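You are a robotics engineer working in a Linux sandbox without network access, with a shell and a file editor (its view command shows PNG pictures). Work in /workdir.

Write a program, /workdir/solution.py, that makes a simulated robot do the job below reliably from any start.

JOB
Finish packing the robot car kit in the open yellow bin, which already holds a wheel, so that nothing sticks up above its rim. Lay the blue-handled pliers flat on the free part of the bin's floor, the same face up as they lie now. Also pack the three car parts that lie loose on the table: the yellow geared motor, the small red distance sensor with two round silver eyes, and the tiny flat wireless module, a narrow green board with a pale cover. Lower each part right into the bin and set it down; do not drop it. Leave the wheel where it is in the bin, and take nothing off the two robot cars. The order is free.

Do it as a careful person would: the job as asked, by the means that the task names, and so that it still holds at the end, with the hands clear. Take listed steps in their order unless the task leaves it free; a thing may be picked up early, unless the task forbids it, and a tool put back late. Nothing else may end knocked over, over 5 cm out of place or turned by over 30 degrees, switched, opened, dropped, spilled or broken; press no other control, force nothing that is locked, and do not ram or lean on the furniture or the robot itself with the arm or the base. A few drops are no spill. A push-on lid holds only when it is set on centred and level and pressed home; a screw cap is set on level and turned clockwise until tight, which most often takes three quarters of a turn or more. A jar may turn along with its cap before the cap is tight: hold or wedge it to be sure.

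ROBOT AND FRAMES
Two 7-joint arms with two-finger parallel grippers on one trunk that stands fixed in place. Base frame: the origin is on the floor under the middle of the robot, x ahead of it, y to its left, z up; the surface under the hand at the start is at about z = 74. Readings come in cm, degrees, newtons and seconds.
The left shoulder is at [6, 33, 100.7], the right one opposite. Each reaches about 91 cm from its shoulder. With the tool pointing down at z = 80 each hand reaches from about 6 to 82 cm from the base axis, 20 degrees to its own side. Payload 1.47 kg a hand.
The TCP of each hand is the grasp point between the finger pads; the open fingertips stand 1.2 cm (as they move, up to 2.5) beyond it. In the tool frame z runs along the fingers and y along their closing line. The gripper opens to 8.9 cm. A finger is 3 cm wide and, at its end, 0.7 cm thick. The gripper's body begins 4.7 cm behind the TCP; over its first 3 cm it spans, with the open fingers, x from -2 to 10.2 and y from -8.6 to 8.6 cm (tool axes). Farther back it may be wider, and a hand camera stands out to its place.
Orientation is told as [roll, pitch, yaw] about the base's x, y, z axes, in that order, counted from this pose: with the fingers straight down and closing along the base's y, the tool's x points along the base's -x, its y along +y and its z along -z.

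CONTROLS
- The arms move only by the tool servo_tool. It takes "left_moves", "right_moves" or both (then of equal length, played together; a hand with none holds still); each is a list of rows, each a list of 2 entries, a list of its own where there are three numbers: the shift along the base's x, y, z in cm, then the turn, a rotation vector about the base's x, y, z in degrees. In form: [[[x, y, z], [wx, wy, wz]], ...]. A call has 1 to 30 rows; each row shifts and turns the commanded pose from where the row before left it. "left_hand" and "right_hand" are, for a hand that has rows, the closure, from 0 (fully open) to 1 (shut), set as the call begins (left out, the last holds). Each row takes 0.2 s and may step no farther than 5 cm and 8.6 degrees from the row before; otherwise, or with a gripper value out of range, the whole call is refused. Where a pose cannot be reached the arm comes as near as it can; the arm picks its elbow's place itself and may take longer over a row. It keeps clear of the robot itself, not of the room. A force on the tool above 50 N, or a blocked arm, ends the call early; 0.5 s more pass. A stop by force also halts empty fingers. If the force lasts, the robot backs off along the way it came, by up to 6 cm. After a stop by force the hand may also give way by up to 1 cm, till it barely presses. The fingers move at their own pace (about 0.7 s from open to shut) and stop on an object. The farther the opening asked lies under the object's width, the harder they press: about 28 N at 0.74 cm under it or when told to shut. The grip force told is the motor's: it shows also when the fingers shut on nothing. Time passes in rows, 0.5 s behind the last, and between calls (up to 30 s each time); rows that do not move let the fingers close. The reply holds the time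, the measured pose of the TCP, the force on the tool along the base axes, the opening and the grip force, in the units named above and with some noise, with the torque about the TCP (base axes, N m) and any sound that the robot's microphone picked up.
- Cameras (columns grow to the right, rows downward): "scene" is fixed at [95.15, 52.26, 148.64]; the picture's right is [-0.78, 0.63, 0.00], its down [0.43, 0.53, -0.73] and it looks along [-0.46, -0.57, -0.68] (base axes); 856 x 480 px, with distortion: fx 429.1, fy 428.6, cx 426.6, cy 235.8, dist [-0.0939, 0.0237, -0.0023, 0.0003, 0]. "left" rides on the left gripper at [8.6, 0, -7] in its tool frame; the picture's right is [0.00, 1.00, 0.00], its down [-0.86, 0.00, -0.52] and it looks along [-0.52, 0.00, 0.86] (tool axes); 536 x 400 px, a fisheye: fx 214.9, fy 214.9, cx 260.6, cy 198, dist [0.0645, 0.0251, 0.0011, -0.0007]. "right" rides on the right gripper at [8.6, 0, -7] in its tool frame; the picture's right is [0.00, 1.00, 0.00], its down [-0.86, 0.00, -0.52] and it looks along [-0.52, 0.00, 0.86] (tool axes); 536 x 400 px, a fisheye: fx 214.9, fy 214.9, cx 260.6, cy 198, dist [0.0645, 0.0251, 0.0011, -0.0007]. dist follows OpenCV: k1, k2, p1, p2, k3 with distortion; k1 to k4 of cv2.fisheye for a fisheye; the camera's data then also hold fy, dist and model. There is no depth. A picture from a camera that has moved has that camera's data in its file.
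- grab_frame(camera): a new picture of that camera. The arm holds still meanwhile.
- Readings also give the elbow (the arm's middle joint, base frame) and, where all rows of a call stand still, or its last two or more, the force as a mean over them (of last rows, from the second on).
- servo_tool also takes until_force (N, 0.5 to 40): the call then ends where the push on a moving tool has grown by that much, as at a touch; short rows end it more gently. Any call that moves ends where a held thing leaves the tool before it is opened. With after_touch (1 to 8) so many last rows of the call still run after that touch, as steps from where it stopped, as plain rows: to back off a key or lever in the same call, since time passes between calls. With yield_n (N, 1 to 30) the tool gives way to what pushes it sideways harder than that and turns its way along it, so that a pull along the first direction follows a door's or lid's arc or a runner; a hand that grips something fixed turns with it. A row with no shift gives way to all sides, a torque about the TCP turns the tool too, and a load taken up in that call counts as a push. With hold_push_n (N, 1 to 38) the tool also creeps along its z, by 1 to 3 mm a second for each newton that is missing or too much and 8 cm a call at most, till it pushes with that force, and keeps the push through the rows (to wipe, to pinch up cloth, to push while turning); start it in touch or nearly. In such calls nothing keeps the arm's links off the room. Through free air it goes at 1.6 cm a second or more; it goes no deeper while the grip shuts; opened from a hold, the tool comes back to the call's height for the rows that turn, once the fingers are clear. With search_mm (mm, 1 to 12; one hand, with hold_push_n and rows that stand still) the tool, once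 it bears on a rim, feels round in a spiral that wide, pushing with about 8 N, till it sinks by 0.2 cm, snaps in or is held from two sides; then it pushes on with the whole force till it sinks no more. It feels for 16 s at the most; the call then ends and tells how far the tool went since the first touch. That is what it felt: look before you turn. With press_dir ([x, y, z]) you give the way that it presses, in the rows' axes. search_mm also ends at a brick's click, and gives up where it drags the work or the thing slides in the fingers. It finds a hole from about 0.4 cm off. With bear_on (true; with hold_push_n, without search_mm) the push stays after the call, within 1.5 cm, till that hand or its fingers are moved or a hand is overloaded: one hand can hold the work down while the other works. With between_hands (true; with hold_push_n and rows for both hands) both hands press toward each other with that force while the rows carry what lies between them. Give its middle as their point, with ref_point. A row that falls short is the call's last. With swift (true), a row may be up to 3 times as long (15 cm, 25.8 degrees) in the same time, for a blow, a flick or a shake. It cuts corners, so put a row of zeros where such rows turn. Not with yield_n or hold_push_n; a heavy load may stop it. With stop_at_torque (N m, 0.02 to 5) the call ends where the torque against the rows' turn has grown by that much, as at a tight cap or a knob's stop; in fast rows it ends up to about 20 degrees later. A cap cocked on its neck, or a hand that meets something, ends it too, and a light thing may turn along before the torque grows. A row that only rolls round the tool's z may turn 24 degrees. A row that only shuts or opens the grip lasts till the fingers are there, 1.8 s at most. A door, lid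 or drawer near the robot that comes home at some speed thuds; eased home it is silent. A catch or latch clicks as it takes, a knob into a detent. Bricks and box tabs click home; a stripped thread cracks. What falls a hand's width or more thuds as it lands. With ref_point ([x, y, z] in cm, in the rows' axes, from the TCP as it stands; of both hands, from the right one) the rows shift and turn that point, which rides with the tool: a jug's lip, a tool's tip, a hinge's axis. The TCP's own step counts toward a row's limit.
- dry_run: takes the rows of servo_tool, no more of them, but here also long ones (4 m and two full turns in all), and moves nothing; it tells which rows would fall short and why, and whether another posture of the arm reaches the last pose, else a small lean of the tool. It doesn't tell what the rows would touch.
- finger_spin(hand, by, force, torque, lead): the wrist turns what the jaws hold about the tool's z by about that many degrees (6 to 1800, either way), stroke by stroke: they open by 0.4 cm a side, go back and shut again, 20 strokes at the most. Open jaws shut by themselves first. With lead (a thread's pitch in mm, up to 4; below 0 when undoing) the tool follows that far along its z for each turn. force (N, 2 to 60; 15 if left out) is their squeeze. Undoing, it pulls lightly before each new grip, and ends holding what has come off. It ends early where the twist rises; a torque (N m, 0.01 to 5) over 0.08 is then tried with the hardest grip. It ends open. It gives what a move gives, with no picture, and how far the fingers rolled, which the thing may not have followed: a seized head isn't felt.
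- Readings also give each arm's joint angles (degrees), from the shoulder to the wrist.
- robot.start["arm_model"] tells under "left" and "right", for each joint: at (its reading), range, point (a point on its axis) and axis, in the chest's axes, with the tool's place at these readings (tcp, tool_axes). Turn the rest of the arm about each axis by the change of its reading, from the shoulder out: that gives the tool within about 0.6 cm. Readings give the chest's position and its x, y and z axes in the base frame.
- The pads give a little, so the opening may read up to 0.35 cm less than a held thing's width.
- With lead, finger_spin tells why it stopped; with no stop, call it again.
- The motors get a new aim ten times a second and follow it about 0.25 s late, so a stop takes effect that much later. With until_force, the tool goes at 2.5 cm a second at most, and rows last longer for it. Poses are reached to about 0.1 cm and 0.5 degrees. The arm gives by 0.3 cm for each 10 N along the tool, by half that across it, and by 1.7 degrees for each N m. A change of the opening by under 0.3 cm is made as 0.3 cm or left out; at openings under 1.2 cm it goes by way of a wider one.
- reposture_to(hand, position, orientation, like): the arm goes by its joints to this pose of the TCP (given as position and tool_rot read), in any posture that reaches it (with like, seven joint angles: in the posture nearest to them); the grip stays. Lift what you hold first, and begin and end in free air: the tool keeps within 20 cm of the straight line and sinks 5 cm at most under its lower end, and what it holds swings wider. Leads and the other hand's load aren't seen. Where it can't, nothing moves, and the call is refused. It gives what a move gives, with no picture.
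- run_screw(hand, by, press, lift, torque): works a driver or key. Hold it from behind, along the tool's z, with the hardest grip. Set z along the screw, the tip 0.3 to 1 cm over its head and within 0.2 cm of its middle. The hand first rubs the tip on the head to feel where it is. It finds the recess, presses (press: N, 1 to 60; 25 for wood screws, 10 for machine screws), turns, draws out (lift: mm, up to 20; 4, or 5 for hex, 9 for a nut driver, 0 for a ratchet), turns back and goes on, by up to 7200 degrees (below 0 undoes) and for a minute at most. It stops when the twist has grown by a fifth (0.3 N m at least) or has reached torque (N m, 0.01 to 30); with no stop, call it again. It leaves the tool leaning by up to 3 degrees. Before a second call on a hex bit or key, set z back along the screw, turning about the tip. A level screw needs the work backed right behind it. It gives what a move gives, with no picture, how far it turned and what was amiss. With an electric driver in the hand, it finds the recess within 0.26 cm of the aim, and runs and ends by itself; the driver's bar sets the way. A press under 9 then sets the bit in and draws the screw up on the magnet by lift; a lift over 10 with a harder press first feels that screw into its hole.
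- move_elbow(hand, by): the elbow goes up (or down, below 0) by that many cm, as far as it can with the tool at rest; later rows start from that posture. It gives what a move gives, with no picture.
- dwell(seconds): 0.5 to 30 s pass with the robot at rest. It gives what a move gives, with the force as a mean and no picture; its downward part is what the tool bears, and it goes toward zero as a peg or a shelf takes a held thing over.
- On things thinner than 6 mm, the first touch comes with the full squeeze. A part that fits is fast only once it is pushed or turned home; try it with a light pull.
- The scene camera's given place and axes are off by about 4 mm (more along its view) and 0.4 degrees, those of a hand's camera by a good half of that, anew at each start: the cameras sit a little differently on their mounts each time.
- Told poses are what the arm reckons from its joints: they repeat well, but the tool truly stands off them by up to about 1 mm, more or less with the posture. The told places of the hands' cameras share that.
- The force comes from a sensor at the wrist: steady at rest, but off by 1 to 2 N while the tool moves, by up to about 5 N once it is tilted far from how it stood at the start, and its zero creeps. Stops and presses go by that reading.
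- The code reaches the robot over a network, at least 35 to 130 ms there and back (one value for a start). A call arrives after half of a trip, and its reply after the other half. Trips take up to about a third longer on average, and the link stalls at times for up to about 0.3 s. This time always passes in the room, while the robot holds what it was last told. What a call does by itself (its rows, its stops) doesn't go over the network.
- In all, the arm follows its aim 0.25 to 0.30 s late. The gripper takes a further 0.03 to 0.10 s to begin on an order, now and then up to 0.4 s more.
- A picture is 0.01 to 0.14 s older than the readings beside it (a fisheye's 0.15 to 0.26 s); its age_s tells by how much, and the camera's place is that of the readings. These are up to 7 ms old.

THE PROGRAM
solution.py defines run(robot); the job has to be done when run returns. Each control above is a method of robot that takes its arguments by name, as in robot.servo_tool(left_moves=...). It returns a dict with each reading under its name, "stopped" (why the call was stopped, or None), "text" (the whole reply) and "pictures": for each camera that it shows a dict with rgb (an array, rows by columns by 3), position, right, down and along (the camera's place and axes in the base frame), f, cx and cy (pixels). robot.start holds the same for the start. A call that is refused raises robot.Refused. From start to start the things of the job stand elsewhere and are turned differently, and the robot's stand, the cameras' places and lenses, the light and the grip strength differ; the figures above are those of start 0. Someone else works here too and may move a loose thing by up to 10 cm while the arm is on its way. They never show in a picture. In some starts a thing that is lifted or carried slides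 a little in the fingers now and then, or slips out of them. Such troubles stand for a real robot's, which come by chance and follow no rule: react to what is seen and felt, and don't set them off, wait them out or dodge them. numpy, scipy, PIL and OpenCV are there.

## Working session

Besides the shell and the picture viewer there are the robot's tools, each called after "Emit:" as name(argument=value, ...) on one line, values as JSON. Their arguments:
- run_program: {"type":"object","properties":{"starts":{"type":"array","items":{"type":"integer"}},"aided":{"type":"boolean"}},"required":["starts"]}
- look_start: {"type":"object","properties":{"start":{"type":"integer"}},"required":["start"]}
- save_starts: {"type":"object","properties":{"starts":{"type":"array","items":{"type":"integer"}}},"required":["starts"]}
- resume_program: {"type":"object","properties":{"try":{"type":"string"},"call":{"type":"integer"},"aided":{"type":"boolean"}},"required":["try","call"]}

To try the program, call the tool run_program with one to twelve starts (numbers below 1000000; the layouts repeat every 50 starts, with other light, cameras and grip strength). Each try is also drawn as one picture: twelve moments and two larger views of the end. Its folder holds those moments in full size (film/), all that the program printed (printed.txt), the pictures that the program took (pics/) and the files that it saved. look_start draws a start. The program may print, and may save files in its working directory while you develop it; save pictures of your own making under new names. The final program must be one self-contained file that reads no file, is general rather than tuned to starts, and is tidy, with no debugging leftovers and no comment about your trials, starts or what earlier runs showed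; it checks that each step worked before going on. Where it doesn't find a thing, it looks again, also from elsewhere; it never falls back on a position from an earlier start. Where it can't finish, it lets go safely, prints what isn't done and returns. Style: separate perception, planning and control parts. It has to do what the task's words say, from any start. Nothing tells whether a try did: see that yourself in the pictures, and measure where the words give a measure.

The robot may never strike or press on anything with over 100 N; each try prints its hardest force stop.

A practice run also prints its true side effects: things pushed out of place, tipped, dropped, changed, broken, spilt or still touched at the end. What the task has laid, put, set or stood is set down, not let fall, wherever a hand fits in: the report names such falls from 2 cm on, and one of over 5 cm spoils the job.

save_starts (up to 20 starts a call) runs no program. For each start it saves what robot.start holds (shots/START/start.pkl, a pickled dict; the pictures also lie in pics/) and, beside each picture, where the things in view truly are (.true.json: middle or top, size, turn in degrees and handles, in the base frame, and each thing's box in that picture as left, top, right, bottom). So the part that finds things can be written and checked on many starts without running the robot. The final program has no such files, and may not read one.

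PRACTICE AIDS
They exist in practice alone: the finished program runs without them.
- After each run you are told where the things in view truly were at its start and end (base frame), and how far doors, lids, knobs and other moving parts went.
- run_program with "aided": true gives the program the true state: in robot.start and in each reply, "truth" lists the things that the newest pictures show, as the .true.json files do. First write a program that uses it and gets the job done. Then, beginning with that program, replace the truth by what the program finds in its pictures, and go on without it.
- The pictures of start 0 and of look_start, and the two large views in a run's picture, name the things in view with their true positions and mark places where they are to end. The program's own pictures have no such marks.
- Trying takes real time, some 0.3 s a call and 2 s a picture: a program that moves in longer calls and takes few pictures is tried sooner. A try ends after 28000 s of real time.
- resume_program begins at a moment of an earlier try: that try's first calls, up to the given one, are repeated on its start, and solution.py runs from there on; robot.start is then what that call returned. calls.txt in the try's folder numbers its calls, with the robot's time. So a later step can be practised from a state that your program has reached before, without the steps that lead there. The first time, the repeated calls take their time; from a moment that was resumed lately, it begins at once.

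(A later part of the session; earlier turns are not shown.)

```bash
cd /workdir; sed -n 1,400p src/g_plan.py
```

```text
# ======================================================================================================
# Planning
# ======================================================================================================

SAFE_Z = TABLE_Z + 26.0
STAND_OFF = 7.0
TIP_GAP = 0.1
LAST_DESCENT = 0.6
RELEASE_PLAY = 0.6
ARM_RADIUS = 6.0
REGRASP_COST = 2.0
LEVELS = (FLOOR_HEIGHT, 1.1, 2.2, 3.1)
CRADLE_ROLL = 22.0
NARROW_OPENING = 1.5
LEAST_ROOM = 0.25
EASY_REACHES = (58.0, 48.0)


def lowest(pose, points):
    return pose.apply(points)[:, 2].min()


def at_height(pose, points, height):
    """The pose raised or lowered so that the lowest of the points is at that height."""
    return pose.shifted(UP * (height - lowest(pose, points)))


def blend(start, end, spacing, extra_yaw=0.0):
    """Poses from start (left out) to end along a straight line, with the tool's angles changing evenly."""
    first = tool_angles(start.axes)
    change = wrap(tool_angles(end.axes) - first) + [extra_yaw, 0, 0]
    count = int(np.ceil(max(np.linalg.norm(end.position - start.position) / spacing, np.abs(change).sum() / 8.0, 1)))
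    return [Pose(start.position + share * (end.position - start.position), tool_axes(*(first + share * change)))
            for share in np.arange(1, count + 1) / count]


def through(poses, spacing=3.0):
    return [pose for start, end in zip(poses, poses[1:]) if not alike(start, end, 0.05, 0.3)
            for pose in blend(start, end, spacing)]


def clearance(obstacles, poses, points):
    return float(obstacles(np.array([pose.apply(points) for pose in poses])).min())


def reaches(kinematics, obstacles, pose):
    """Whether the arm gets to the pose with its forearm clear of everything."""
    joints = kinematics.solve(pose)
    if joints is None:
        return False
    links = polyline(kinematics.forward(joints)[1][3:], 4.0)
    return links[:, 2].min() > TABLE_Z + ARM_RADIUS + 1 and obstacles(links).min() > ARM_RADIUS


def way_up(kinematics, obstacles, pose, points, height):
    """A pose at that height which a straight, clear line from the given pose leads to, or None."""
    top = at_height(pose, points, max(height, lowest(pose, points)))
    home = bearing(kinematics.shoulder - pose.position)
    back = -pose.axes[:, 2] * (top.position[2] - pose.position[2]) / max(-pose.axes[2, 2], 0.3) * [1, 1, 0]
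    shifts = [0 * back, 0.5 * back, back]
    shifts += [pull * heading(home + side) for pull in (2.5, 5, 10, 16, 24) for side in (0, 40, -40)]
    rooms = {}
    for share, enough in ((1.0, 1.5), (0.6, 0.7)):
        needed = np.clip(share * clearance(obstacles, [pose], points) - 0.3, 0.05, enough)
        for number, end in enumerate(map(top.shifted, shifts)):
            if number not in rooms:
                rooms[number] = clearance(obstacles, blend(pose, end, 1.5), points)
            if rooms[number] > needed:
                if reaches(kinematics, obstacles, end):
                    return end
                rooms[number] = -np.inf
    return None


def viewpoint(kinematics, mount, place, tilts, height=SAFE_Z):
    """A pose with the hand that high and its camera over the place, or as near to it as the arm reaches."""
    outward = bearing(place - kinematics.shoulder)
    for pull, tilt in itertools.product((0, 3, 6, 9, 12, -4, -8), tilts):
        axes = tool_axes(outward + 180, tilt)
        pose = Pose(place - pull * heading(outward) - axes @ mount.position, axes)
        pose = at_height(pose, hand_points(FULL_OPENING), height)
        if kinematics.solve(pose.shifted(heading(outward))) is not None and kinematics.solve(pose) is not None:
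            return pose
    return None


def slanting_poses(kinematics, mount, place):
    """Poses with the camera over a place and looking aslant, from low to high."""
    poses = (viewpoint(kinematics, mount, place, (45,), TABLE_Z + height) for height in (4.0, 7.0, 11.0, 16.0))
    return filter(None, poses)


def grazing_poses(mount, place, course):
    """Poses with the camera just over the table and looking along a course at a place, from near to far."""
    axes = tool_axes(course, -45)
    return [Pose(np.r_[place[:2], TABLE_Z + 10.0] - back * heading(course) - axes @ mount.position, axes)
            for back in (21, 23, 25, 27, 30, 33)]


def low_viewpoint(kinematics, obstacles, poses):
    """The first of the poses that there is room for, after a pose high above that leads to it; or None."""
    points = hand_points(NARROW_OPENING)
    for pose in poses:
        if clearance(obstacles, [pose], points) > 2.0 and reaches(kinematics, obstacles, pose):
            entry = way_up(kinematics, obstacles, pose, points, SAFE_Z)
            if entry is not None:
                return entry, pose
    return None


def clutter_fronts(obstacles):
    """Places on the table just behind the near edge of the tall clutter, all along it."""
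    rows = (lattice(steps(55, 90, 1), [y], [TABLE_Z]) for y in steps(45, -35, 8))
    covered = (row[obstacles(row + 6 * UP) < 0.5] for row in rows)
    return [places[0] + [5, 0, 0] for places in covered if len(places)]


def open_sides(obstacles, place):
    """Places well apart on the robot's side of a place, those first from where a low camera sees it most freely."""
    def hidden(side):
        return np.maximum(0, 1.0 - obstacles(np.linspace(place, side + 17 * UP, 40))).sum()

    sides = [place - reach * heading(angle) for reach in (21, 14) for angle in range(-80, 81, 16)]
    chosen = []
    for side in sorted(sides, key=hidden):
        if all(np.linalg.norm(side - other) > 6.5 for other in chosen):
            chosen.append(side)
    return chosen


@dataclass
class Load:
    """A thing in the fingers: its pose in the tool frame, and its own axis that pointed up as it lay."""
    kind: Kind
    site: Site
    held: Pose
    width: float
    up: np.ndarray

    @property
    def points(self):
        return np.vstack([hand_points(round(self.width, 1)), self.held.apply(self.kind.points(0.9))])

    def sighting(self, tool):
        return Sighting(self.kind, tool @ self.held, 0.0)

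    def free_side_rise(self, tool):
        return np.degrees(np.arcsin((tool.axes @ self.held.axes @ self.site.free_side)[2]))

    def cradled(self, tool, rise=CRADLE_ROLL):
        """The tool rolled so that gravity draws the pliers shut."""
        if self.site.free_side is None:
            return tool
        length = np.cross(tool.axes @ self.held.axes @ self.site.free_side, UP)
        roll = length / np.linalg.norm(length) * (rise - self.free_side_rise(tool))
        return Pose(tool.position, Rotation.from_rotvec(roll, degrees=True).as_matrix() @ tool.axes)


@dataclass
class Grasp:
    """A way to pinch a thing: at which site, from which side and how the tool is turned there."""
    kind: Kind
    site: Site
    flip: int
    skew: float
    tilt: float
    lean: float
    play: float

    @property
    def opening(self):
        skew, height = np.radians(abs(self.skew)), np.ptp(self.kind.points(20.0)[:, 2]) + 0.2
        pad_length = min(3.0, 2 * height / max(abs(np.sin(np.radians(2 * self.tilt))), 0.01))
        return min(self.site.width / np.cos(skew) + pad_length * np.tan(skew) + 2 * self.play, FULL_OPENING)

    def tool_pose(self, thing):
        """Fingertips just above the surface, with the low part of the pads about the site."""
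        corners = thing.apply(self.kind.points(20.0))
        axes = tool_axes(bearing(thing.axes @ self.site.across) + 90 * self.flip + self.skew, self.tilt, self.lean)
        tip = tip_reach(self.site.width)
        pad = lattice(steps(-1.5, 1.5, 0.25), [0], steps(tip - 3, tip, 0.1)) @ axes.T
        middle = pad[pad[:, 2] - pad[:, 2].min() < np.ptp(corners[:, 2]) - 0.2].mean(0)
        tips = lattice([-1.5, 1.5], np.array([-1, 1]) * (self.opening / 2 + 0.7), [tip])
        return at_height(Pose(thing.apply(self.site.point) - middle, axes), tips, corners[:, 2].min() + TIP_GAP)

    def load(self, thing):
        """How the thing sits in the fingers once the pads have squared it up."""
        local = self.tool_pose(thing).inverse() @ thing
        point, across = local.apply(self.site.point), local.axes @ self.site.across
        if self.kind is not PLIERS:
            axes = Rotation.align_vectors([[0, np.sign(across[1]), 0]], [across])[0].as_matrix() @ local.axes
            local = Pose(point - axes @ self.site.point, axes)
        up = np.eye(3)[np.argmax(np.abs(thing.axes[2]))]
        up = up * np.sign(thing.axes[2] @ up)
        return Load(self.kind, self.site, local.shifted([0, -point[1], 0]), self.site.width, up)

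    def approach(self, thing):
        """The tool's poses along its fingers, from the stand-off down to where its last, vertical descent begins."""
        low = self.tool_pose(thing).shifted(UP * LAST_DESCENT)
        return [low.shifted(-low.axes[:, 2] * back) for back in steps(STAND_OFF, 0.0, 1.2)]

    def same_way(self, other):
        return self.site is other.site and self.flip == other.flip and abs(self.tilt - other.tilt) < 15

    def awkwardness(self):
        return (self.site.cost + (self.tilt / 25) ** 2 * 0.5 + abs(self.skew) / 20 + abs(self.lean) / 30
                + 0.6 * (1.0 - self.play) * (self.kind is not PLIERS))


def grasp_choices(kind, thing):
    """All ways to pinch a thing. Pads that meet it much aslant would squeeze it out."""
    for site in kind.sites:
        slant = np.degrees(np.arcsin(np.clip((thing.axes @ site.across)[2], -1, 1)))
        lengthwise = site.width > 3
        skews = (0,) if kind is PLIERS else (0, -10, 10, -18, 18) if lengthwise else (0, -15, 15, -30, 30, -42, 42)
        tilts = (0, -10, 10, -20, 20, -30, 30, 40, 48, 55, 61)
        leans = (0,) if kind is MODULE or lengthwise else (0, -10, 10, -20, 20)
        plays = (0.55,) if kind is PLIERS else (1.0, 0.5)
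        for flip, skew, tilt, lean, play in itertools.product((1, -1), skews, tilts, leans, plays):
            if abs(slant + flip * lean) < 28 and not (skew and lean) and tilt >= site.least_tilt:
                yield Grasp(kind, site, flip, skew, tilt, lean, play)


def grasp_room(grasp, thing, obstacles):
    """The least clearance of the hand on its way down to the grasp."""
    pose = grasp.tool_pose(thing)
    if lowest(pose, BODY_POINTS) < TABLE_Z + 0.8:
        return -1.0
    return clearance(obstacles, grasp.approach(thing) + [pose], hand_points(round(grasp.opening, 1)))


def crowding(room):
    return 2.4 * max(0.0, 1.2 - room) ** 2 + 0.25 * max(0.0, 3.0 - room)


class FloorPlan:
    """Finds where in the bin, and with the hand turned how, a held thing can be set down from above."""
    CELL = 0.25
    LOW = np.array([-24.0, -28.0, 0.0])
    HIGH = np.array([24.0, 28.0, 14.0])

    def __init__(self, scene, kind, slack=0.0):
        self.kind, self.slack = kind, slack
        axes = [steps(low, high, self.CELL) for low, high in zip(self.LOW, self.HIGH)]
        places = lattice(axes[0], axes[1], [0]).reshape(len(axes[0]), -1, 3)
        fixed, packed = scene.prisms(places, kind)
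        values = np.minimum(prism_distances(fixed, axes[2]), 1.6 * prism_distances(packed, axes[2]))
        self.values, self.strides = values.ravel(), np.array(values.strides) // values.itemsize
        self.mirror = np.array([1.0 if scene.wheel[0] >= 0 else -1.0, 1.0])
        self.last = all(other is kind or other in scene.packed for other in KINDS)
        self.shuffle = np.random.default_rng(0).permutation
        self.hand_spots = {}
        self.spots = lattice(steps(-6, 6, 0.25), steps(-10, 9, 0.25), [0])

    def cells(self, points):
        return np.round((points - self.LOW) / self.CELL).astype(int)

    def narrow(self, points, spots, room):
        """Those of the spots where points about the TCP stay clear, and by how much."""
        cells = self.shuffle(self.cells(points[points[:, 2] < self.HIGH[2]]) @ self.strides)
        shifts = np.round(spots / self.CELL).astype(int) @ self.strides
        for group in np.split(cells, [12, 48, 160]):
            if len(group) and len(spots):
                room = np.minimum(room, self.values[shifts[:, None] + group].min(1))
                clear = room > 0.3 - 0.2 * self.slack
                spots, shifts, room = spots[clear], shifts[clear], room[clear]
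        return spots, room

    def room_for_hand(self, opening, tilt, lean, level):
        """For each yaw that fits at all: its rotation, the spots and the clearance at each."""
        key = (opening, tilt, lean, level)
        if key not in self.hand_spots:
            hand = hand_points(opening)
            points = at_height(Pose(np.zeros(3), tool_axes(0, tilt, lean)), hand, level).apply(hand)
            fits = [(rotation, *self.narrow(points @ rotation.T, self.spots, np.inf))
                    for rotation in map(turn, range(0, 360, 10))]
            self.hand_spots[key] = [fit for fit in fits if len(fit[1])]
        return self.hand_spots[key]

    def hindrance(self, points, spots):
        """For each spot, how much a thing with these points about it is in the way of those still to come."""
        if self.last:
            return 0.0
        points, spots = points[:, :2] * self.mirror, spots[:, :2] * self.mirror
        middle = (points.min(0) + points.max(0)) / 2
        if self.kind is PLIERS:
            return 0.7 * np.maximum(0, spots[:, 0] + points[points[:, 1] < middle[1], 0].max() - self.kind.slot[0])
        return np.abs(spots + middle - self.kind.slot) @ [0.3, 0.5]

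    def options(self, load, level):
        """Tool poses at touch-down in the bin's frame with their costs, cheapest first."""
        thing, corners = load.held.apply(self.kind.points(0.9)), load.held.apply(self.kind.points(20.0))
        opening = round(min(load.width + RELEASE_PLAY, FULL_OPENING), 1)
        points, up = np.vstack([thing, hand_points(opening)]), load.held.axes @ load.up
        underside = corners - np.outer(corners @ up - (corners @ up).min(), up)
        found = []
        for tilt, lean in itertools.product(range(-20, 41, 5), range(-25, 26, 5)):
            pose = at_height(Pose(np.zeros(3), tool_axes(0, tilt, lean)), points, level)
            fall = pose.apply(underside)[:, 2].max() - level
            if fall > 1.5 + 0.3 * self.slack or (pose.axes @ up)[2] < np.cos(np.radians(22 + 4 * self.slack)):
                continue
            if load.site.free_side and load.free_side_rise(pose) < 8.0 - 2.0 * self.slack:
                continue
            for rotation, spots, room in self.room_for_hand(opening, tilt, lean, level):
                turned = Pose(np.zeros(3), rotation) @ pose
                spots, room = self.narrow(turned.apply(thing), spots, room)
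                if len(spots):
                    costs = (5.0 * np.maximum(0, 0.85 - room) ** 2 + 0.25 * np.maximum(0, 1.5 - room) + 0.4 * fall ** 2
                             + self.hindrance(turned.apply(corners), spots))
                    found.append((float(costs.min()), turned.shifted(spots[np.argmin(costs)])))
        return sorted(found, key=lambda item: item[0])


def over_bin(pose, points):
    return at_height(pose, points, TABLE_Z + RIM_HEIGHT + 2.5)


def first_reachable(kinematics, obstacles, bin_pose, options, points):
    for cost, pose in options[:40]:
        if all(reaches(kinematics, obstacles, step) for step in (bin_pose @ pose, over_bin(bin_pose @ pose, points))):
            return cost, pose
    return np.inf, None


@dataclass
class Plan:
    """Which hand takes a thing and how; without a target in the bin it first brings it out into the open."""
    hand: str
    grasp: Grasp
    entry: Pose
    target: Pose
    level: float
    cost: float
    strain: float


def clear_grasps(grasps, thing, obstacles, shunned):
    """Those of the grasps that leave the hand room, with their costs, cheapest first."""
    queue = [(grasp.awkwardness() + 1.5 * sum(map(grasp.same_way, shunned)), number, False, grasp)
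             for number, grasp in enumerate(grasps)]
    heapq.heapify(queue)
    while queue:
        cost, number, checked, grasp = heapq.heappop(queue)
        if checked:
            yield cost, grasp
        elif (room := grasp_room(grasp, thing, obstacles)) > LEAST_ROOM:
            heapq.heappush(queue, (cost + crowding(room), number, True, grasp))


def way_in(kinematics, obstacles, grasp, thing):
    """The high pose from which an arm comes down to a grasp, or None if it cannot get there and lift the thing."""
    tool, stand_off, load = grasp.tool_pose(thing), grasp.approach(thing)[0], grasp.load(thing)
    outward = heading(bearing(thing.position - kinematics.shoulder))
    if not all(reaches(kinematics, obstacles, pose) for pose in (tool.shifted(outward), stand_off)):
        return None
    if way_up(kinematics, obstacles, lift_off(obstacles, load, tool), load.points, SAFE_Z) is None:
        return None
    return way_up(kinematics, obstacles, stand_off, hand_points(round(grasp.opening, 1)), SAFE_Z)


def plain_set_down(floor, thing):
    """The level in the bin (its floor, if there is room) and the cost of setting down from a plain grasp."""
    grasps = [grasp for grasp in grasp_choices(floor.kind, thing)
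              if grasp.awkwardness() < 0.1 and grasp.tilt >= 0]
    for level in LEVELS:
        costs = [cost for grasp in grasps for cost, _ in floor.options(grasp.load(thing), level)[:1]]
        if costs:
            return level, min(costs)
    return FLOOR_HEIGHT, 5.0


def plan_pick(scene, sighting, arms, last_hand, shunned):
    """The cheapest clear and reachable grasp, counting what it leaves for setting the thing down."""
    kind, thing = sighting.kind, sighting.pose
    obstacles, floor = scene.obstacle_field(kind), FloorPlan(scene, kind)
    level, plain_cost = plain_set_down(floor, thing)
    best, options = None, {}
    for cost, grasp in clear_grasps(grasp_choices(kind, thing), thing, obstacles, shunned):
        if best is not None and (cost + plain_cost - 0.9 >= best.cost or len(options) >= 60):
            break
        key = (id(grasp.site), grasp.flip, grasp.tilt, grasp.lean)
        if key in options:
            continue
        load = grasp.load(thing)
        for hand, kinematics in arms.items():
            entry = way_in(kinematics, obstacles, grasp, thing)
            if entry is None:
                continue
            if key not in options:
                options[key] = floor.options(load, level)
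            place_cost, target = first_reachable(kinematics, obstacles, scene.bin_pose, options[key], load.points)
            if place_cost > plain_cost + REGRASP_COST:
                place_cost, target = plain_cost + REGRASP_COST, None
            stretch = np.linalg.norm((thing.position - kinematics.shoulder)[:2])
            total = cost + place_cost + 0.005 * stretch + 0.05 * (hand != last_hand)
            if best is None or total < best.cost:
                best = Plan(hand, grasp, entry, target, level, total, cost)
    return best
```

```bash
cd /workdir; sed -n 400,680p src/g_plan.py
```

```text
def plan_set_down(scene, kinematics, load, tool, level, shunned):
    """The best tool pose at touch-down in the bin's frame, rather one that turns the tool little, or None."""
    def bother(pose):
        return angle_between(pose.axes, axes) / 200 + sum(alike(pose, other, 2.0, 40.0) for other in shunned)

    axes = (scene.bin_pose.inverse() @ tool).axes
    options = [(cost + bother(pose), pose) for cost, pose in FloorPlan(scene, load.kind, 1.0).options(load, level)]
    options.sort(key=lambda item: item[0])
    return first_reachable(kinematics, scene.obstacle_field(), scene.bin_pose, options, load.points)[1]


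def lift_off(obstacles, load, tool):
    """Where to lift a load first: straight up or, where there is more room that way, back along the fingers."""
    def tightness(end):
        return sum(np.maximum(0, 1.5 - obstacles(pose.apply(load.points))).sum() for pose in blend(tool, end, 1.0))

    ends = [tool.shifted(5.0 * (1 - share) * UP - share * STAND_OFF * tool.axes[:, 2]) for share in (0.0, 0.5, 1.0)]
    return min(ends, key=tightness)


def crossings(shoulder, load, start, end):
    """Ways between two poses at one height: direct, or turning the upright tool at either end or within easy reach."""
    def upright(place, pose):
        tool = load.cradled(Pose(place, tool_axes(tool_angles(pose.axes)[0])))
        return at_height(tool, load.points, lowest(start, load.points))

    outward = heading(bearing((start.position + end.position) / 2 - shoulder))
    hubs = [end.position, start.position] + [shoulder + reach * outward for reach in EASY_REACHES]
    legs = [(load.cradled(start), load.cradled(end)), (start, load.cradled(end))]
    legs += [(upright(place, start), upright(place, end)) for place in hubs]
    for first, last in legs:
        short = wrap(tool_angles(last.axes)[0] - tool_angles(first.axes)[0])
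        for extra_yaw in (0.0, -360.0 * np.sign(short)):
            yield through([start, first]) + blend(first, last, 3.0, extra_yaw) + through([last, end])


def plan_carry(scene, kinematics, load, tool, joints, goal):
    """Closely spaced poses on the lowest clear way to the goal, rather one with room for a load that sags; or None."""
    obstacles, points = scene.obstacle_field(), load.points
    least = max(lowest(goal, points), min(lowest(tool, points), SAFE_Z))
    for needed, height in itertools.product((4.0, 1.5), steps(least, max(least, SAFE_Z), 3.0)):
        start, end = (way_up(kinematics, obstacles, pose, points, height) for pose in (tool, goal))
        if start is None or end is None:
            continue
        for crossing in crossings(kinematics.shoulder, load, start, end):
            poses = through([tool, start]) + crossing + through([end, goal])
            if clearance(obstacles, crossing, points) > needed and kinematics.tracks(joints, poses):
                return poses
    return None


def headroom(obstacles):
    """How far each place on the table lies outside (or inside) the obstacles; a hand needs more room higher up."""
    room = np.minimum(obstacles.values[:, :, 12:].min(2) / 1.6, obstacles.values.min(2))
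    room = room - ndimage.distance_transform_edt(room <= 0, obstacles.cell)
    return Field(obstacles.origin, obstacles.cell, room[..., None])


def open_place(scene, kinematics, load, tools, suits=None):
    """A pose near one of the tool's, and turned like it, that sets the load down in the open; or None.

    The tool's poses are in order of preference. `suits` may tell whether a pose of the thing will do.
    """
    obstacles, clutter, points = scene.obstacle_field(), scene.clutter, load.points
    margin = ndimage.distance_transform_edt(clutter.table) * clutter.CELL
    room = np.minimum(headroom(obstacles).values[..., 0], margin)[::3, ::3].ravel()
    places, room = lattice(clutter.axes[0][::3], clutter.axes[1][::3], [0.0])[room > 3], room[room > 3]
    stretch = np.linalg.norm((places - kinematics.shoulder)[:, :2], axis=1)
    costs = np.maximum(0, 6.5 - room) ** 2 + 0.5 * np.maximum(0, stretch - 66) + 0.5 * np.maximum(0, 40 - stretch)
    options = []
    for rank, tool in enumerate(load.cradled(tool, 10.0) for tool in tools):
        shifts = places - (tool @ load.held).position * [1, 1, 0]
        poses = map(at_height(tool, points, TABLE_Z).shifted, shifts)
        options += zip(costs + 0.1 * np.linalg.norm(shifts, axis=1) + rank, poses)
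    for _, pose in sorted(options, key=lambda item: item[0]):
        if (clearance(obstacles, [pose], points) > 1.5 and reaches(kinematics, obstacles, pose)
                and (suits is None or suits(pose @ load.held))):
            return pose
    return None


@dataclass
class Stroke:
    """A move of the pliers' jaws that rakes a thing out from under the clutter's edge.

    The jaws go in along their length on a course, from `run_up` before the thing, and at the end draw back by
    `run_out`. Each kind of stroke gives the thing's `track` and the `pliers_poses`.
    """
    thing: Sighting
    course: float
    length: int
    run_up: float = field(default=0.0, init=False)
    run_out: float = field(default=0.0, init=False)

    def tool_poses(self, load):
        return [pose @ load.held.inverse() for pose in self.pliers_poses(self.ROLL * load.site.free_side[1])]

    def same_way(self, other):
        return (type(self) is type(other) and abs(self.course - other.course) < 20
                and alike(self.thing.pose, other.thing.pose, 2.5, ANY_ANGLE))


@dataclass
class Sweep(Stroke):
    """The jaws go in beside the thing and push it across, swinging like a wiper.

    They meet it at `contact` ahead of the pliers' middle.
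    """
    side: int
    contact: float
    swing: float

    GAP = 1.55
    PITCH = 8.0
    ROLL = 8.0
    CLEAR_BEHIND = -3.0

    def frames(self):
        """Level frames on the table under the jaws while they go across, a centimetre apart."""
        pose, across = self.thing.pose, self.side * heading(self.course + 90)
        beside = (pose.apply(self.thing.kind.points(20.0)) @ across).max() - pose.position @ across + self.GAP
        frames = [flat_pose(*(pose.position + beside * across)[:2], self.course)]
        for course in self.course - self.side * self.swing * np.linspace(0, 1, self.length + 1)[1:]:
            frames.append(Pose(frames[-1].position + heading(course - 90 * self.side), turn(course)))
        return frames

    def track(self):
        return [frame @ self.frames[0].inverse() @ self.thing.pose for frame in self.frames]

    def pliers_poses(self, roll=0.0):
        first, last = self.frames[0], self.frames[-1]
        aside = last.shifted(self.side * last.axes[:, 1])
        going = [first.shifted(-back * first.axes[:, 0]) for back in steps(self.run_up, 0, 1.0)[:-1]] + self.frames
        leaving = [aside.shifted(-back * last.axes[:, 0]) for back in steps(0, self.run_out, 1.5)]
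        axes = turn(0, self.PITCH, roll)
        offset = at_height(Pose(-self.contact * axes[:, 0], axes), PLIERS.points(20.0), 0.0)
        return [frame @ offset for frame in going + leaving]

    def awkwardness(self):
        return 2.0 * (self.contact - 5.2) + 0.01 * self.swing


@dataclass
class Pull(Stroke):
    """The jaws go in over a flat thing and dip behind it; their sloping underside draws it back by its far edge."""
    pitch: float

    OVERREACH = 1.5
    STEEPENING = 2.0
    STEEPEST = 16.0
    NOD = 5.0
    NOD_POINT = np.array([-0.5, 0.0, 0.0])
    ROLL = 12.0
    CLEAR_BEHIND = -5.0

    def track(self):
        return [self.thing.pose.shifted(-back * heading(self.course)) for back in range(self.length + 1)]

    def dipped(self, back, roll):
        """The pliers with their tip on the table, when they have drawn the thing back by so much."""
        thing, corners = self.thing.pose, PLIERS.points(20.0)
        offsets = self.thing.kind.points(0.3) @ thing.axes.T @ turn(self.course)
        behind = offsets[np.abs(offsets[:, 1]) < 0.6, 0].max() + self.OVERREACH
        axes = turn(self.course, min(self.pitch + self.STEEPENING * back, self.STEEPEST), roll)
        middle = thing.position + (behind - back) * heading(self.course) - corners[:, 0].max() * axes[:, 0]
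        return at_height(Pose(middle, axes), corners, TABLE_Z)

    def pliers_poses(self, roll=0.0):
        def raised(pose, distances):
            axes = turn(self.course, -self.NOD) @ turn(-self.course) @ pose.axes
            middle = pose.apply(self.NOD_POINT) - axes @ self.NOD_POINT
            return [Pose(middle - distance * heading(self.course), axes) for distance in distances]

        pulling = [self.dipped(back, roll) for back in range(self.length + 1)]
        going = [pulling[0].shifted(-self.run_up * heading(self.course))] + raised(pulling[0], steps(self.run_up, 0, 1.0))
        return going + pulling + raised(pulling[-1], steps(0, self.run_out, 1.5))

    def awkwardness(self):
        return 0.1 * (14 - self.pitch)


def stroke_choices(sighting):
    for course, length, side in itertools.product(range(-90, 91, 10), (6, 9, 12, 15), (1, -1)):
        for contact, swing in itertools.product((5.2, 6.2), (0, 20, 40, 60)):
            if swing <= 5 * length:
                yield Sweep(sighting, course, length, side, contact, swing)
    if sighting.pose.apply(sighting.kind.points(20.0))[:, 2].max() < TABLE_Z + 0.8:
        for course, length, pitch in itertools.product(range(-90, 91, 5), (9, 12, 15, 18), (8, 14)):
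            yield Pull(sighting, course, length, pitch)


def way_out(obstacles, pliers):
    """How far the pliers have to draw back along their length until their front half is free to rise, or None."""
    points, along = PLIERS.points(1.0), heading(bearing(pliers.axes[:, 0]))
    raised = np.vstack([pliers.apply(points[points[:, 0] > -3]) + UP * height for height in steps(0, 6, 1.5)])
    return next((back for back in range(6, 20) if obstacles(raised - back * along).min() > 1.5), None)


def intrusion(obstacles, room, poses, points):
    """About how much room that may be taken (in cubic cm) the points go through.

    It counts the more, the deeper it lies in the clutter, and the higher: close to the table it is mostly mere shade,
    unless the table below has not been seen either.
    """
    swept = np.vstack([pose.apply(points) for pose in poses])
    cells = 0.5 * np.unique(np.round(swept[obstacles(swept) < LEAST_ROOM] / 0.5), axis=0)
    if not len(cells):
        return 0.0
    standing = obstacles(cells * [1, 1, 0] + TABLE_Z * UP) < 0.1
    weights = 0.5 + (np.minimum(room(cells), 0) / 4) ** 4 + 6.0 * np.clip(cells[:, 2] - TABLE_Z - 1.5, 0, 1)
    return (weights + 10.0 * standing).sum() / 8


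def rated_strokes(scene, sighting, tried):
    """Strokes with their costs, cheapest first: they keep out of the clutter and leave the thing in the open."""
    obstacles = scene.obstacle_field(sighting.kind, PLIERS)
    room, points = headroom(obstacles), PLIERS.points()
    rated = []
    for stroke in stroke_choices(sighting):
        rooms = room(np.array([pose.position for pose in stroke.track]))
        if rooms[-1] < max(rooms[0], 0) + 1.0:
            continue
        pliers = stroke.pliers_poses()
        stroke.run_up, stroke.run_out = way_out(obstacles, pliers[0]), way_out(obstacles, pliers[-1])
        if stroke.run_up is None or stroke.run_out is None:
            continue
        pliers = stroke.pliers_poses()
        if clearance(obstacles, pliers[::2], points[points[:, 0] < stroke.CLEAR_BEHIND]) > LEAST_ROOM:
            cost = (0.1 * intrusion(obstacles, room, pliers, points)
                    + 0.2 * intrusion(obstacles, room, stroke.track, sighting.kind.points())
                    + 1.5 * (rooms[0] - rooms.min()) + 0.2 * max(0.0, 6.0 - rooms[-1]) ** 2
                    + stroke.awkwardness() + 0.1 * stroke.length + 0.15 * stroke.track[-1].position[0]
                    + 8.0 * sum(map(stroke.same_way, tried)))
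            rated.append((cost, stroke))
    return sorted(rated, key=lambda item: item[0])


def rake_picks(scene, arms, shunned):
    """Picks of the pliers far back on a handle. Those without an entry have no room where the pliers lie now."""
    pliers, obstacles = scene.loose[PLIERS].pose, scene.obstacle_field(PLIERS)
    grasps = [grasp for grasp in grasp_choices(PLIERS, pliers) if grasp.site.point[0] < -3 and not grasp.lean]
    costs = {id(grasp): cost for cost, grasp in clear_grasps(grasps, pliers, obstacles, shunned)}
    for grasp, (hand, kinematics) in itertools.product(grasps, arms.items()):
        entry = way_in(kinematics, obstacles, grasp, pliers) if id(grasp) in costs else None
        cost = costs[id(grasp)] if entry else grasp.awkwardness() + 2 * REGRASP_COST
        yield Plan(hand, grasp, entry, None, FLOOR_HEIGHT, cost, cost)


def plan_rake(scene, sighting, arms, shunned, tried):
    """A pick of the pliers and a stroke to make with them, or two Nones.

    As a last resort the hand may graze the clutter's fringe.
    """
    obstacles = scene.obstacle_field(sighting.kind, PLIERS)
    picks = [(pick, pick.grasp.load(scene.loose[PLIERS].pose)) for pick in rake_picks(scene, arms, shunned)]
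    best, least, depths = (None, None), np.inf, headroom(obstacles)
    for (stroke_cost, stroke), (pick, load) in itertools.product(rated_strokes(scene, sighting, tried), picks):
        if stroke_cost + pick.cost >= least:
            continue
        kinematics, tools, hand = arms[pick.hand], stroke.tool_poses(load), hand_points(round(load.width, 1))
        room = clearance(obstacles, tools, hand)
        graze = intrusion(obstacles, depths, tools, hand) if room < LEAST_ROOM else 0.0
        cost = stroke_cost + pick.cost + 2 * crowding(room) + 15 * (room < 0.7) + 0.2 * graze
        if (graze < 35 and cost < least and all(reaches(kinematics, obstacles, tool) for tool in tools[::4])
                and kinematics.tracks(kinematics.solve(tools[0]), tools)
                and all(way_up(kinematics, obstacles, tool.shifted(UP * 2), load.points, SAFE_Z)
                        for tool in (tools[0], tools[-1]))):
            best, least = (pick, stroke), cost
    return best
```

```bash
cd /workdir; sed -n 1,380p src/h_control.py
```

```text
# ======================================================================================================
# Control
# ======================================================================================================

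class Setback(Exception):
    """A step did not work out and has to be tried afresh."""


class DeadEnd(Setback):
    """A setback that trying again will not mend."""


class Link:
    """The robot and its newest readings."""

    def __init__(self, robot):
        self.robot = robot
        self.readings = robot.start

    def call(self, control, **arguments):
        try:
            self.readings = getattr(self.robot, control)(**arguments)
        except self.robot.Refused as refusal:
            raise Setback(f"{control} was refused: {refusal}") from refusal
        return self.readings["stopped"]


class Arm:
    """One arm with its gripper, its camera and what it holds."""
    STILL = [[0.0, 0.0, 0.0], [0.0, 0.0, 0.0]]
    CREEP = 0.08

    def __init__(self, link, name):
        self.link, self.name = link, name
        self.kinematics = Kinematics(link.robot.start, name)
        self.first_picture = (link.robot.start["pictures"][name], self.pose, self.opening)
        self.camera = Camera(*self.first_picture[:2])
        self.side = np.sign(self.kinematics.shoulder[1])
        self.load = None

    def reading(self, key):
        return np.array(self.link.readings[f"{self.name}_{key}"], float)

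    @property
    def pose(self):
        return Pose(self.reading("position"), tool_axes(*self.reading("tool_rot")[::-1]))

    @property
    def joints(self):
        return np.radians(self.reading("joint angles"))

    @property
    def opening(self):
        return float(np.clip(self.reading("grip_width"), 0.0, FULL_OPENING))

    @property
    def points(self):
        return self.load.points if self.load else hand_points(round(self.opening, 1))

    def call(self, control, **arguments):
        """Use a control and make sure that the load is still there afterwards."""
        stopped = self.link.call(control, **arguments)
        if self.load and stopped:
            self.link.call("dwell", seconds=0.8)
        if self.load and self.opening < 0.25:
            self.load = None
            raise Setback("it slipped out of the fingers")
        return stopped

    def servo(self, rows, **options):
        for first in range(0, len(rows), 30):
            stopped = self.call("servo_tool", **{f"{self.name}_moves": rows[first:first + 30]}, **options)
            if stopped:
                return stopped
        return None

    def follow(self, poses, **options):
        """Go through closely spaced poses; tells why the move was cut short, if it was."""
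        rows = [[(b.position - a.position).tolist(),
                 Rotation.from_matrix(b.axes @ a.axes.T).as_rotvec(degrees=True).tolist()]
                for a, b in zip([self.pose] + poses, poses)]
        return self.servo(rows, **options)

    def travel(self, poses, **options):
        """Go through closely spaced poses and check that the tool got to the last."""
        stopped = self.follow(poses, **options)
        if not stopped and not alike(self.pose, poses[-1], 0.25, 1.2) and alike(self.pose, poses[-1], 3.0, 15.0):
            stopped = self.follow(blend(self.pose, poses[-1], 1.0), **options)
        if stopped or not alike(self.pose, poses[-1], 0.5, 2.5):
            raise Setback(stopped or "the tool did not get to its pose")

    def move(self, pose, spacing=3.5, **options):
        self.travel(blend(self.pose, pose, spacing), **options)

    def swing(self, pose):
        """Go to a pose high above the table by the joints, ending with the elbow up."""
        joints = self.kinematics.solve(pose)
        if joints is None:
            raise Setback("a pose is out of reach")
        stopped = self.call("reposture_to", hand=self.name, position=pose.position.tolist(),
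                            orientation=tool_angles(pose.axes)[::-1].tolist(), like=np.degrees(joints).tolist())
        if stopped:
            raise Setback(stopped)

    def set_opening(self, opening):
        self.servo([self.STILL] * 2, **{f"{self.name}_hand": float(np.clip(1 - opening / FULL_OPENING, 0, 1))})

    def release(self, play):
        """Open the fingers by a little and return where that leaves the thing."""
        sighting, self.load = self.load.sighting(self.pose), None
        self.set_opening(self.opening + play)
        return sighting

    def feel_down(self, depth, force):
        """Creep down until something is touched; tells whether it was."""
        rows = [[[0.0, 0.0, -self.CREEP], [0.0, 0.0, 0.0]]] * int(np.ceil(depth / self.CREEP))
        return self.servo(rows, until_force=force) is not None

    def picture(self):
        self.call("dwell", seconds=0.5)
        return self.link.robot.grab_frame(camera=self.name)["pictures"][self.name], self.pose, self.opening

    def look(self):
        return View(self.camera, *self.picture())

    def parking(self):
        return Pose(np.array([28.0, 45.0 * self.side, SAFE_Z + 10]), tool_axes(120 * self.side))


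class Team:
    """Both arms. One at a time works over the table while the other waits at the side."""

    def __init__(self, robot):
        self.link = Link(robot)
        self.arms = {name: Arm(self.link, name) for name in ("left", "right")}
        self.active = None
        self.scene = None

    def rise(self, arm):
        """Take the hand up to where it can swing freely."""
        if lowest(arm.pose, arm.points) < SAFE_Z - 0.6:
            top = self.scene and way_up(arm.kinematics, self.scene.obstacle_field(), arm.pose, arm.points, SAFE_Z)
            arm.move(top or at_height(arm.pose, arm.points, SAFE_Z))

    def park(self, arm):
        if not alike(arm.pose, arm.parking(), 2.0):
            self.rise(arm)
            arm.swing(arm.parking())

    def withdraw(self):
        for arm in self.arms.values():
            try:
                self.park(arm)
            except Setback as setback:
                print(f"The {arm.name} hand did not get clear: {setback}")

    def bring(self, arm, pose, opening):
        """Bring an empty hand to a pose high above the table."""
        for other in self.arms.values():
            if other is not arm:
                self.park(other)
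        self.active = arm
        self.rise(arm)
        if abs(arm.opening - opening) > 0.3:
            arm.set_opening(opening)
        arm.swing(pose)

    def picture_from(self, arm, place, tilts):
        """A picture with the camera high above the table, or None where the arm cannot get there."""
        pose = viewpoint(arm.kinematics, arm.camera.mount, np.r_[place[:2], TABLE_Z], tilts)
        if pose is None:
            return None
        try:
            self.bring(arm, pose, FULL_OPENING)
        except Setback:
            return None
        return arm.picture()

    def low_picture_from(self, arm, poses):
        """A picture from the first of some poses low over the table that there is room for, or None."""
        way = low_viewpoint(arm.kinematics, self.scene.obstacle_field(), poses)
        if way is None:
            return None
        try:
            self.bring(arm, way[0], NARROW_OPENING)
            arm.move(way[1])
        except Setback:
            return None
        return arm.picture()

    def nearest_arm(self, place):
        return min(self.arms.values(),
                   key=lambda arm: np.linalg.norm(place - arm.kinematics.shoulder) - 8 * (arm is self.active))


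class Scout:
    """Takes the pictures and keeps the scene up to date."""
    SEEN = 0.48
    GLIMPSED = 0.45
    SEEN_IN_BIN = 0.42

    def __init__(self, team):
        self.team = team
        self.matchers = {kind: (ModuleMatcher if kind is MODULE else Matcher)(kind) for kind in KINDS}
        self.bin_matchers = {kind: BinMatcher(kind) for kind in KINDS}
        self.scene = None

    def sweep(self, arm, shift=0.0):
        """Pictures of this arm's half of the table."""
        for x, y in ((42, 37), (63, 37), (84, 37), (84, 12), (63, 12), (42, 12)):
            picture = self.team.picture_from(arm, [x, (y + shift) * arm.side], (15, 0, 31) if x < 50 else (31, 40))
            if picture is not None:
                yield picture

    def first_views(self, arm):
        """Views of this arm's half of the table, whose pictures also serve to calibrate its camera."""
        pictures = [arm.first_picture, *self.sweep(arm)]
        arm.camera.calibrate([picture for picture, _, _ in pictures])
        return [View(arm.camera, *picture) for picture in pictures]

    def survey(self):
        """Find the bin and the things, and map the free room."""
        arms = self.team.arms.values()
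        views = [view for arm in arms for view in self.first_views(arm)]
        bin_pose = find_bin(views)
        for shift in (-8.0, 8.0):
            if bin_pose is None:
                views = [view for arm in arms for view in self.look_over(arm, shift)]
                bin_pose = find_bin(views)
        if bin_pose is None:
            raise DeadEnd("the bin is not to be seen")
        self.scene = self.team.scene = Scene(bin_pose, find_wheel(views, bin_pose))
        for kind in KINDS:
            self.note(self.sightings(kind, views), kind.sure)
        for view in views:
            self.map(view)

    def sightings(self, kind, views, expected=None, in_shade=False):
        """Where on the table the views may show a thing, best first; in the bin, if it is expected there."""
        in_bin = expected and self.scene.in_bin(expected.position)
        matcher = (self.bin_matchers if in_bin else self.matchers)[kind]

        def allowed(place):
            if in_bin:
                return self.scene.on_bin_floor(place)
            return not self.scene.in_bin(place) and (not expected or np.linalg.norm(place - expected.position) < 16)

        if expected:
            x, y, yaw = *expected.position[:2], bearing(expected.axes[:, 0])
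            return matcher.search(views, allowed, [kind.resting(x, y, yaw, roll, matcher.LEVEL) for roll in kind.rolls])
        hints = ShadeMatcher().hints(views, allowed) if in_shade and kind is MODULE else []
        return matcher.search(views, allowed, hints)

    def note(self, sightings, least):
        """Enter the best of the sightings in the scene if it scores high enough; tells whether it did."""
        if not sightings or sightings[0].score < least:
            return False
        self.scene.loose[sightings[0].kind] = sightings[0]
        return True

    def recognise(self, kind, views, expected):
        """Enter a thing if the views show it about where it is expected or, beyond doubt, a little way off."""
        def near(sighting):
            return alike(sighting.pose, expected, 3.0, ANY_ANGLE)

        found = [sighting for sighting in self.sightings(kind, views, expected)
                 if near(sighting) or sighting.score >= kind.sure]
        found.sort(key=lambda sighting: -sighting.score - 0.1 * near(sighting) - 0.06 * alike(sighting.pose, expected))
        return self.note(found, self.SEEN)

    def map(self, view):
        in_sight = [sighting for kind, sighting in self.scene.loose.items()
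                    if self.matchers[kind].scores(view, [sighting.pose])[0][0] > 0.4]
        self.scene.clutter.carve(view, in_sight, self.scene.bin_pose)

    def look_over(self, arm, shift=0.0):
        return (View(arm.camera, *picture) for picture in self.sweep(arm, shift))

    def look_into_bin(self):
        """Views from above the bin, one at a time."""
        for offset in ((0, -4), (0, 4), (0, -11), (6, -2)):
            picture = self.team.picture_from(self.team.active, self.scene.bin_pose.apply([*offset, 0]), (31, 15, 0))
            if picture is not None:
                yield View(self.team.active.camera, *picture)

    def mapped(self, arm, pictures):
        """Views from those of an arm's pictures that could be taken, each entered in the map as it comes."""
        for picture in filter(None, pictures):
            view = View(arm.camera, *picture)
            self.map(view)
            yield view

    def look_around(self, place):
        """Views from above and about a place, one at a time."""
        arm = self.team.nearest_arm(place)
        axes = turn(bearing(place - arm.kinematics.shoulder))
        offsets = ((0, 0), (6, 9), (6, -9), (-10, 8), (-10, -8), (12, 0))
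        return self.mapped(arm, (self.team.picture_from(arm, place + axes @ [*offset, 0], (31, 45, 15, 0))
                                 for offset in offsets))

    def look_low(self, places):
        """Views from low over those of the places where there is room, one at a time."""
        for place in places:
            arm = self.team.nearest_arm(place)
            poses = slanting_poses(arm.kinematics, arm.camera.mount, np.r_[place[:2], TABLE_Z])
            yield from self.mapped(arm, [self.team.low_picture_from(arm, poses)])

    def look_level(self, place):
        """Views of a place from just over the table, which show the hollows under the clutter."""
        arm = self.team.nearest_arm(place)
        pictures = (self.team.low_picture_from(arm, grazing_poses(arm.camera.mount, place, course))
                    for course in (-30, 0, 30))
        return list(self.mapped(arm, pictures))

    def look_closely(self, place):
        """Low views of a place from the sides that face the robot."""
        axes = turn(bearing(place - self.team.nearest_arm(place).kinematics.shoulder))
        offsets = ((-15, 0), (-11, 8), (-11, -8), (-9, 0), (-5, 5), (-5, -5))
        return self.look_low(place + axes @ [*offset, 0] for offset in offsets)

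    def look_past(self, place):
        """Low views of a place past the clutter that may hide it."""
        return self.look_low(open_sides(self.scene.clutter.distances(self.scene.bin_pose), place))

    def look_under(self):
        """Low views of the edges of the tall clutter, which may hide something."""
        places = lattice(steps(40, -40, 10), steps(50, 80, 10), [TABLE_Z])[:, [1, 0, 2]]
        return self.look_low(places[self.scene.clutter.distances(self.scene.bin_pose)(places + [14, 0, 8]) < 1.0])

    def search_edges(self, kind, views):
        """Add views under the clutter's edges and of the likeliest places; tells whether a thing turns up in them."""
        views += self.look_under()
        sightings = self.sightings(kind, views, in_shade=True)
        if self.note(sightings, kind.sure):
            return True
        for pose in distinct_poses(sightings)[:3]:
            views += itertools.islice(self.look_past(pose.position), 3)
        return self.note(self.sightings(kind, views, in_shade=True), 0.95 * kind.sure)

    def search_hollows(self, views):
        """Look for the flat module deep under the clutter, where it shows as little more than a shadow."""
        obstacles = self.scene.clutter.distances(self.scene.bin_pose)
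        grazing = [view for place in clutter_fronts(obstacles) for view in self.look_level(place)]
        shadows = ShadeMatcher().search(grazing, lambda place: obstacles(np.r_[place[:2], TABLE_Z + 6]) < 1.5)
        views, found = views + grazing, []
        for pose in distinct_poses(shadows)[:4]:
            views += itertools.islice(self.look_past(pose.position), 5)
            found = sorted(found + self.matchers[MODULE].comb(views, pose), key=lambda sighting: -sighting.score)
            if self.note(found, 0.95 * MODULE.sure):
                return True
        return self.note(found, self.GLIMPSED)

    def locate(self, kind):
        """Look for a thing until sure of it: where it was last, all over the table, and under the clutter."""
        last = self.scene.loose.get(kind)
        if last and last.score:
            return
        views = []
        for look in (self.look_around, self.look_past) if last else ():
            views += itertools.islice(look(last.pose.position), 3)
            if views and self.recognise(kind, views, last.pose):
                return
        for arm in sorted(self.team.arms.values(), key=lambda arm: arm is not self.team.active):
            views += self.look_over(arm)
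            if self.note(self.sightings(kind, views), kind.sure):
                return
        if not (self.search_edges(kind, views) or kind is MODULE and self.search_hollows(views)):
            raise DeadEnd("it is not to be seen")

    def watch(self, place):
        """A function that tells how far the clutter about a place has been pushed since the start."""
        robot = self.team.link.robot
        watch = Watch(robot.start["pictures"]["scene"], self.scene, place)
        return lambda: watch.shift(robot.grab_frame(camera="scene")["pictures"]["scene"])

    @staticmethod
    def look_at_load(arm):
        """A view of the held thing, and where that should be. Pliers that hang open would catch on things."""
```

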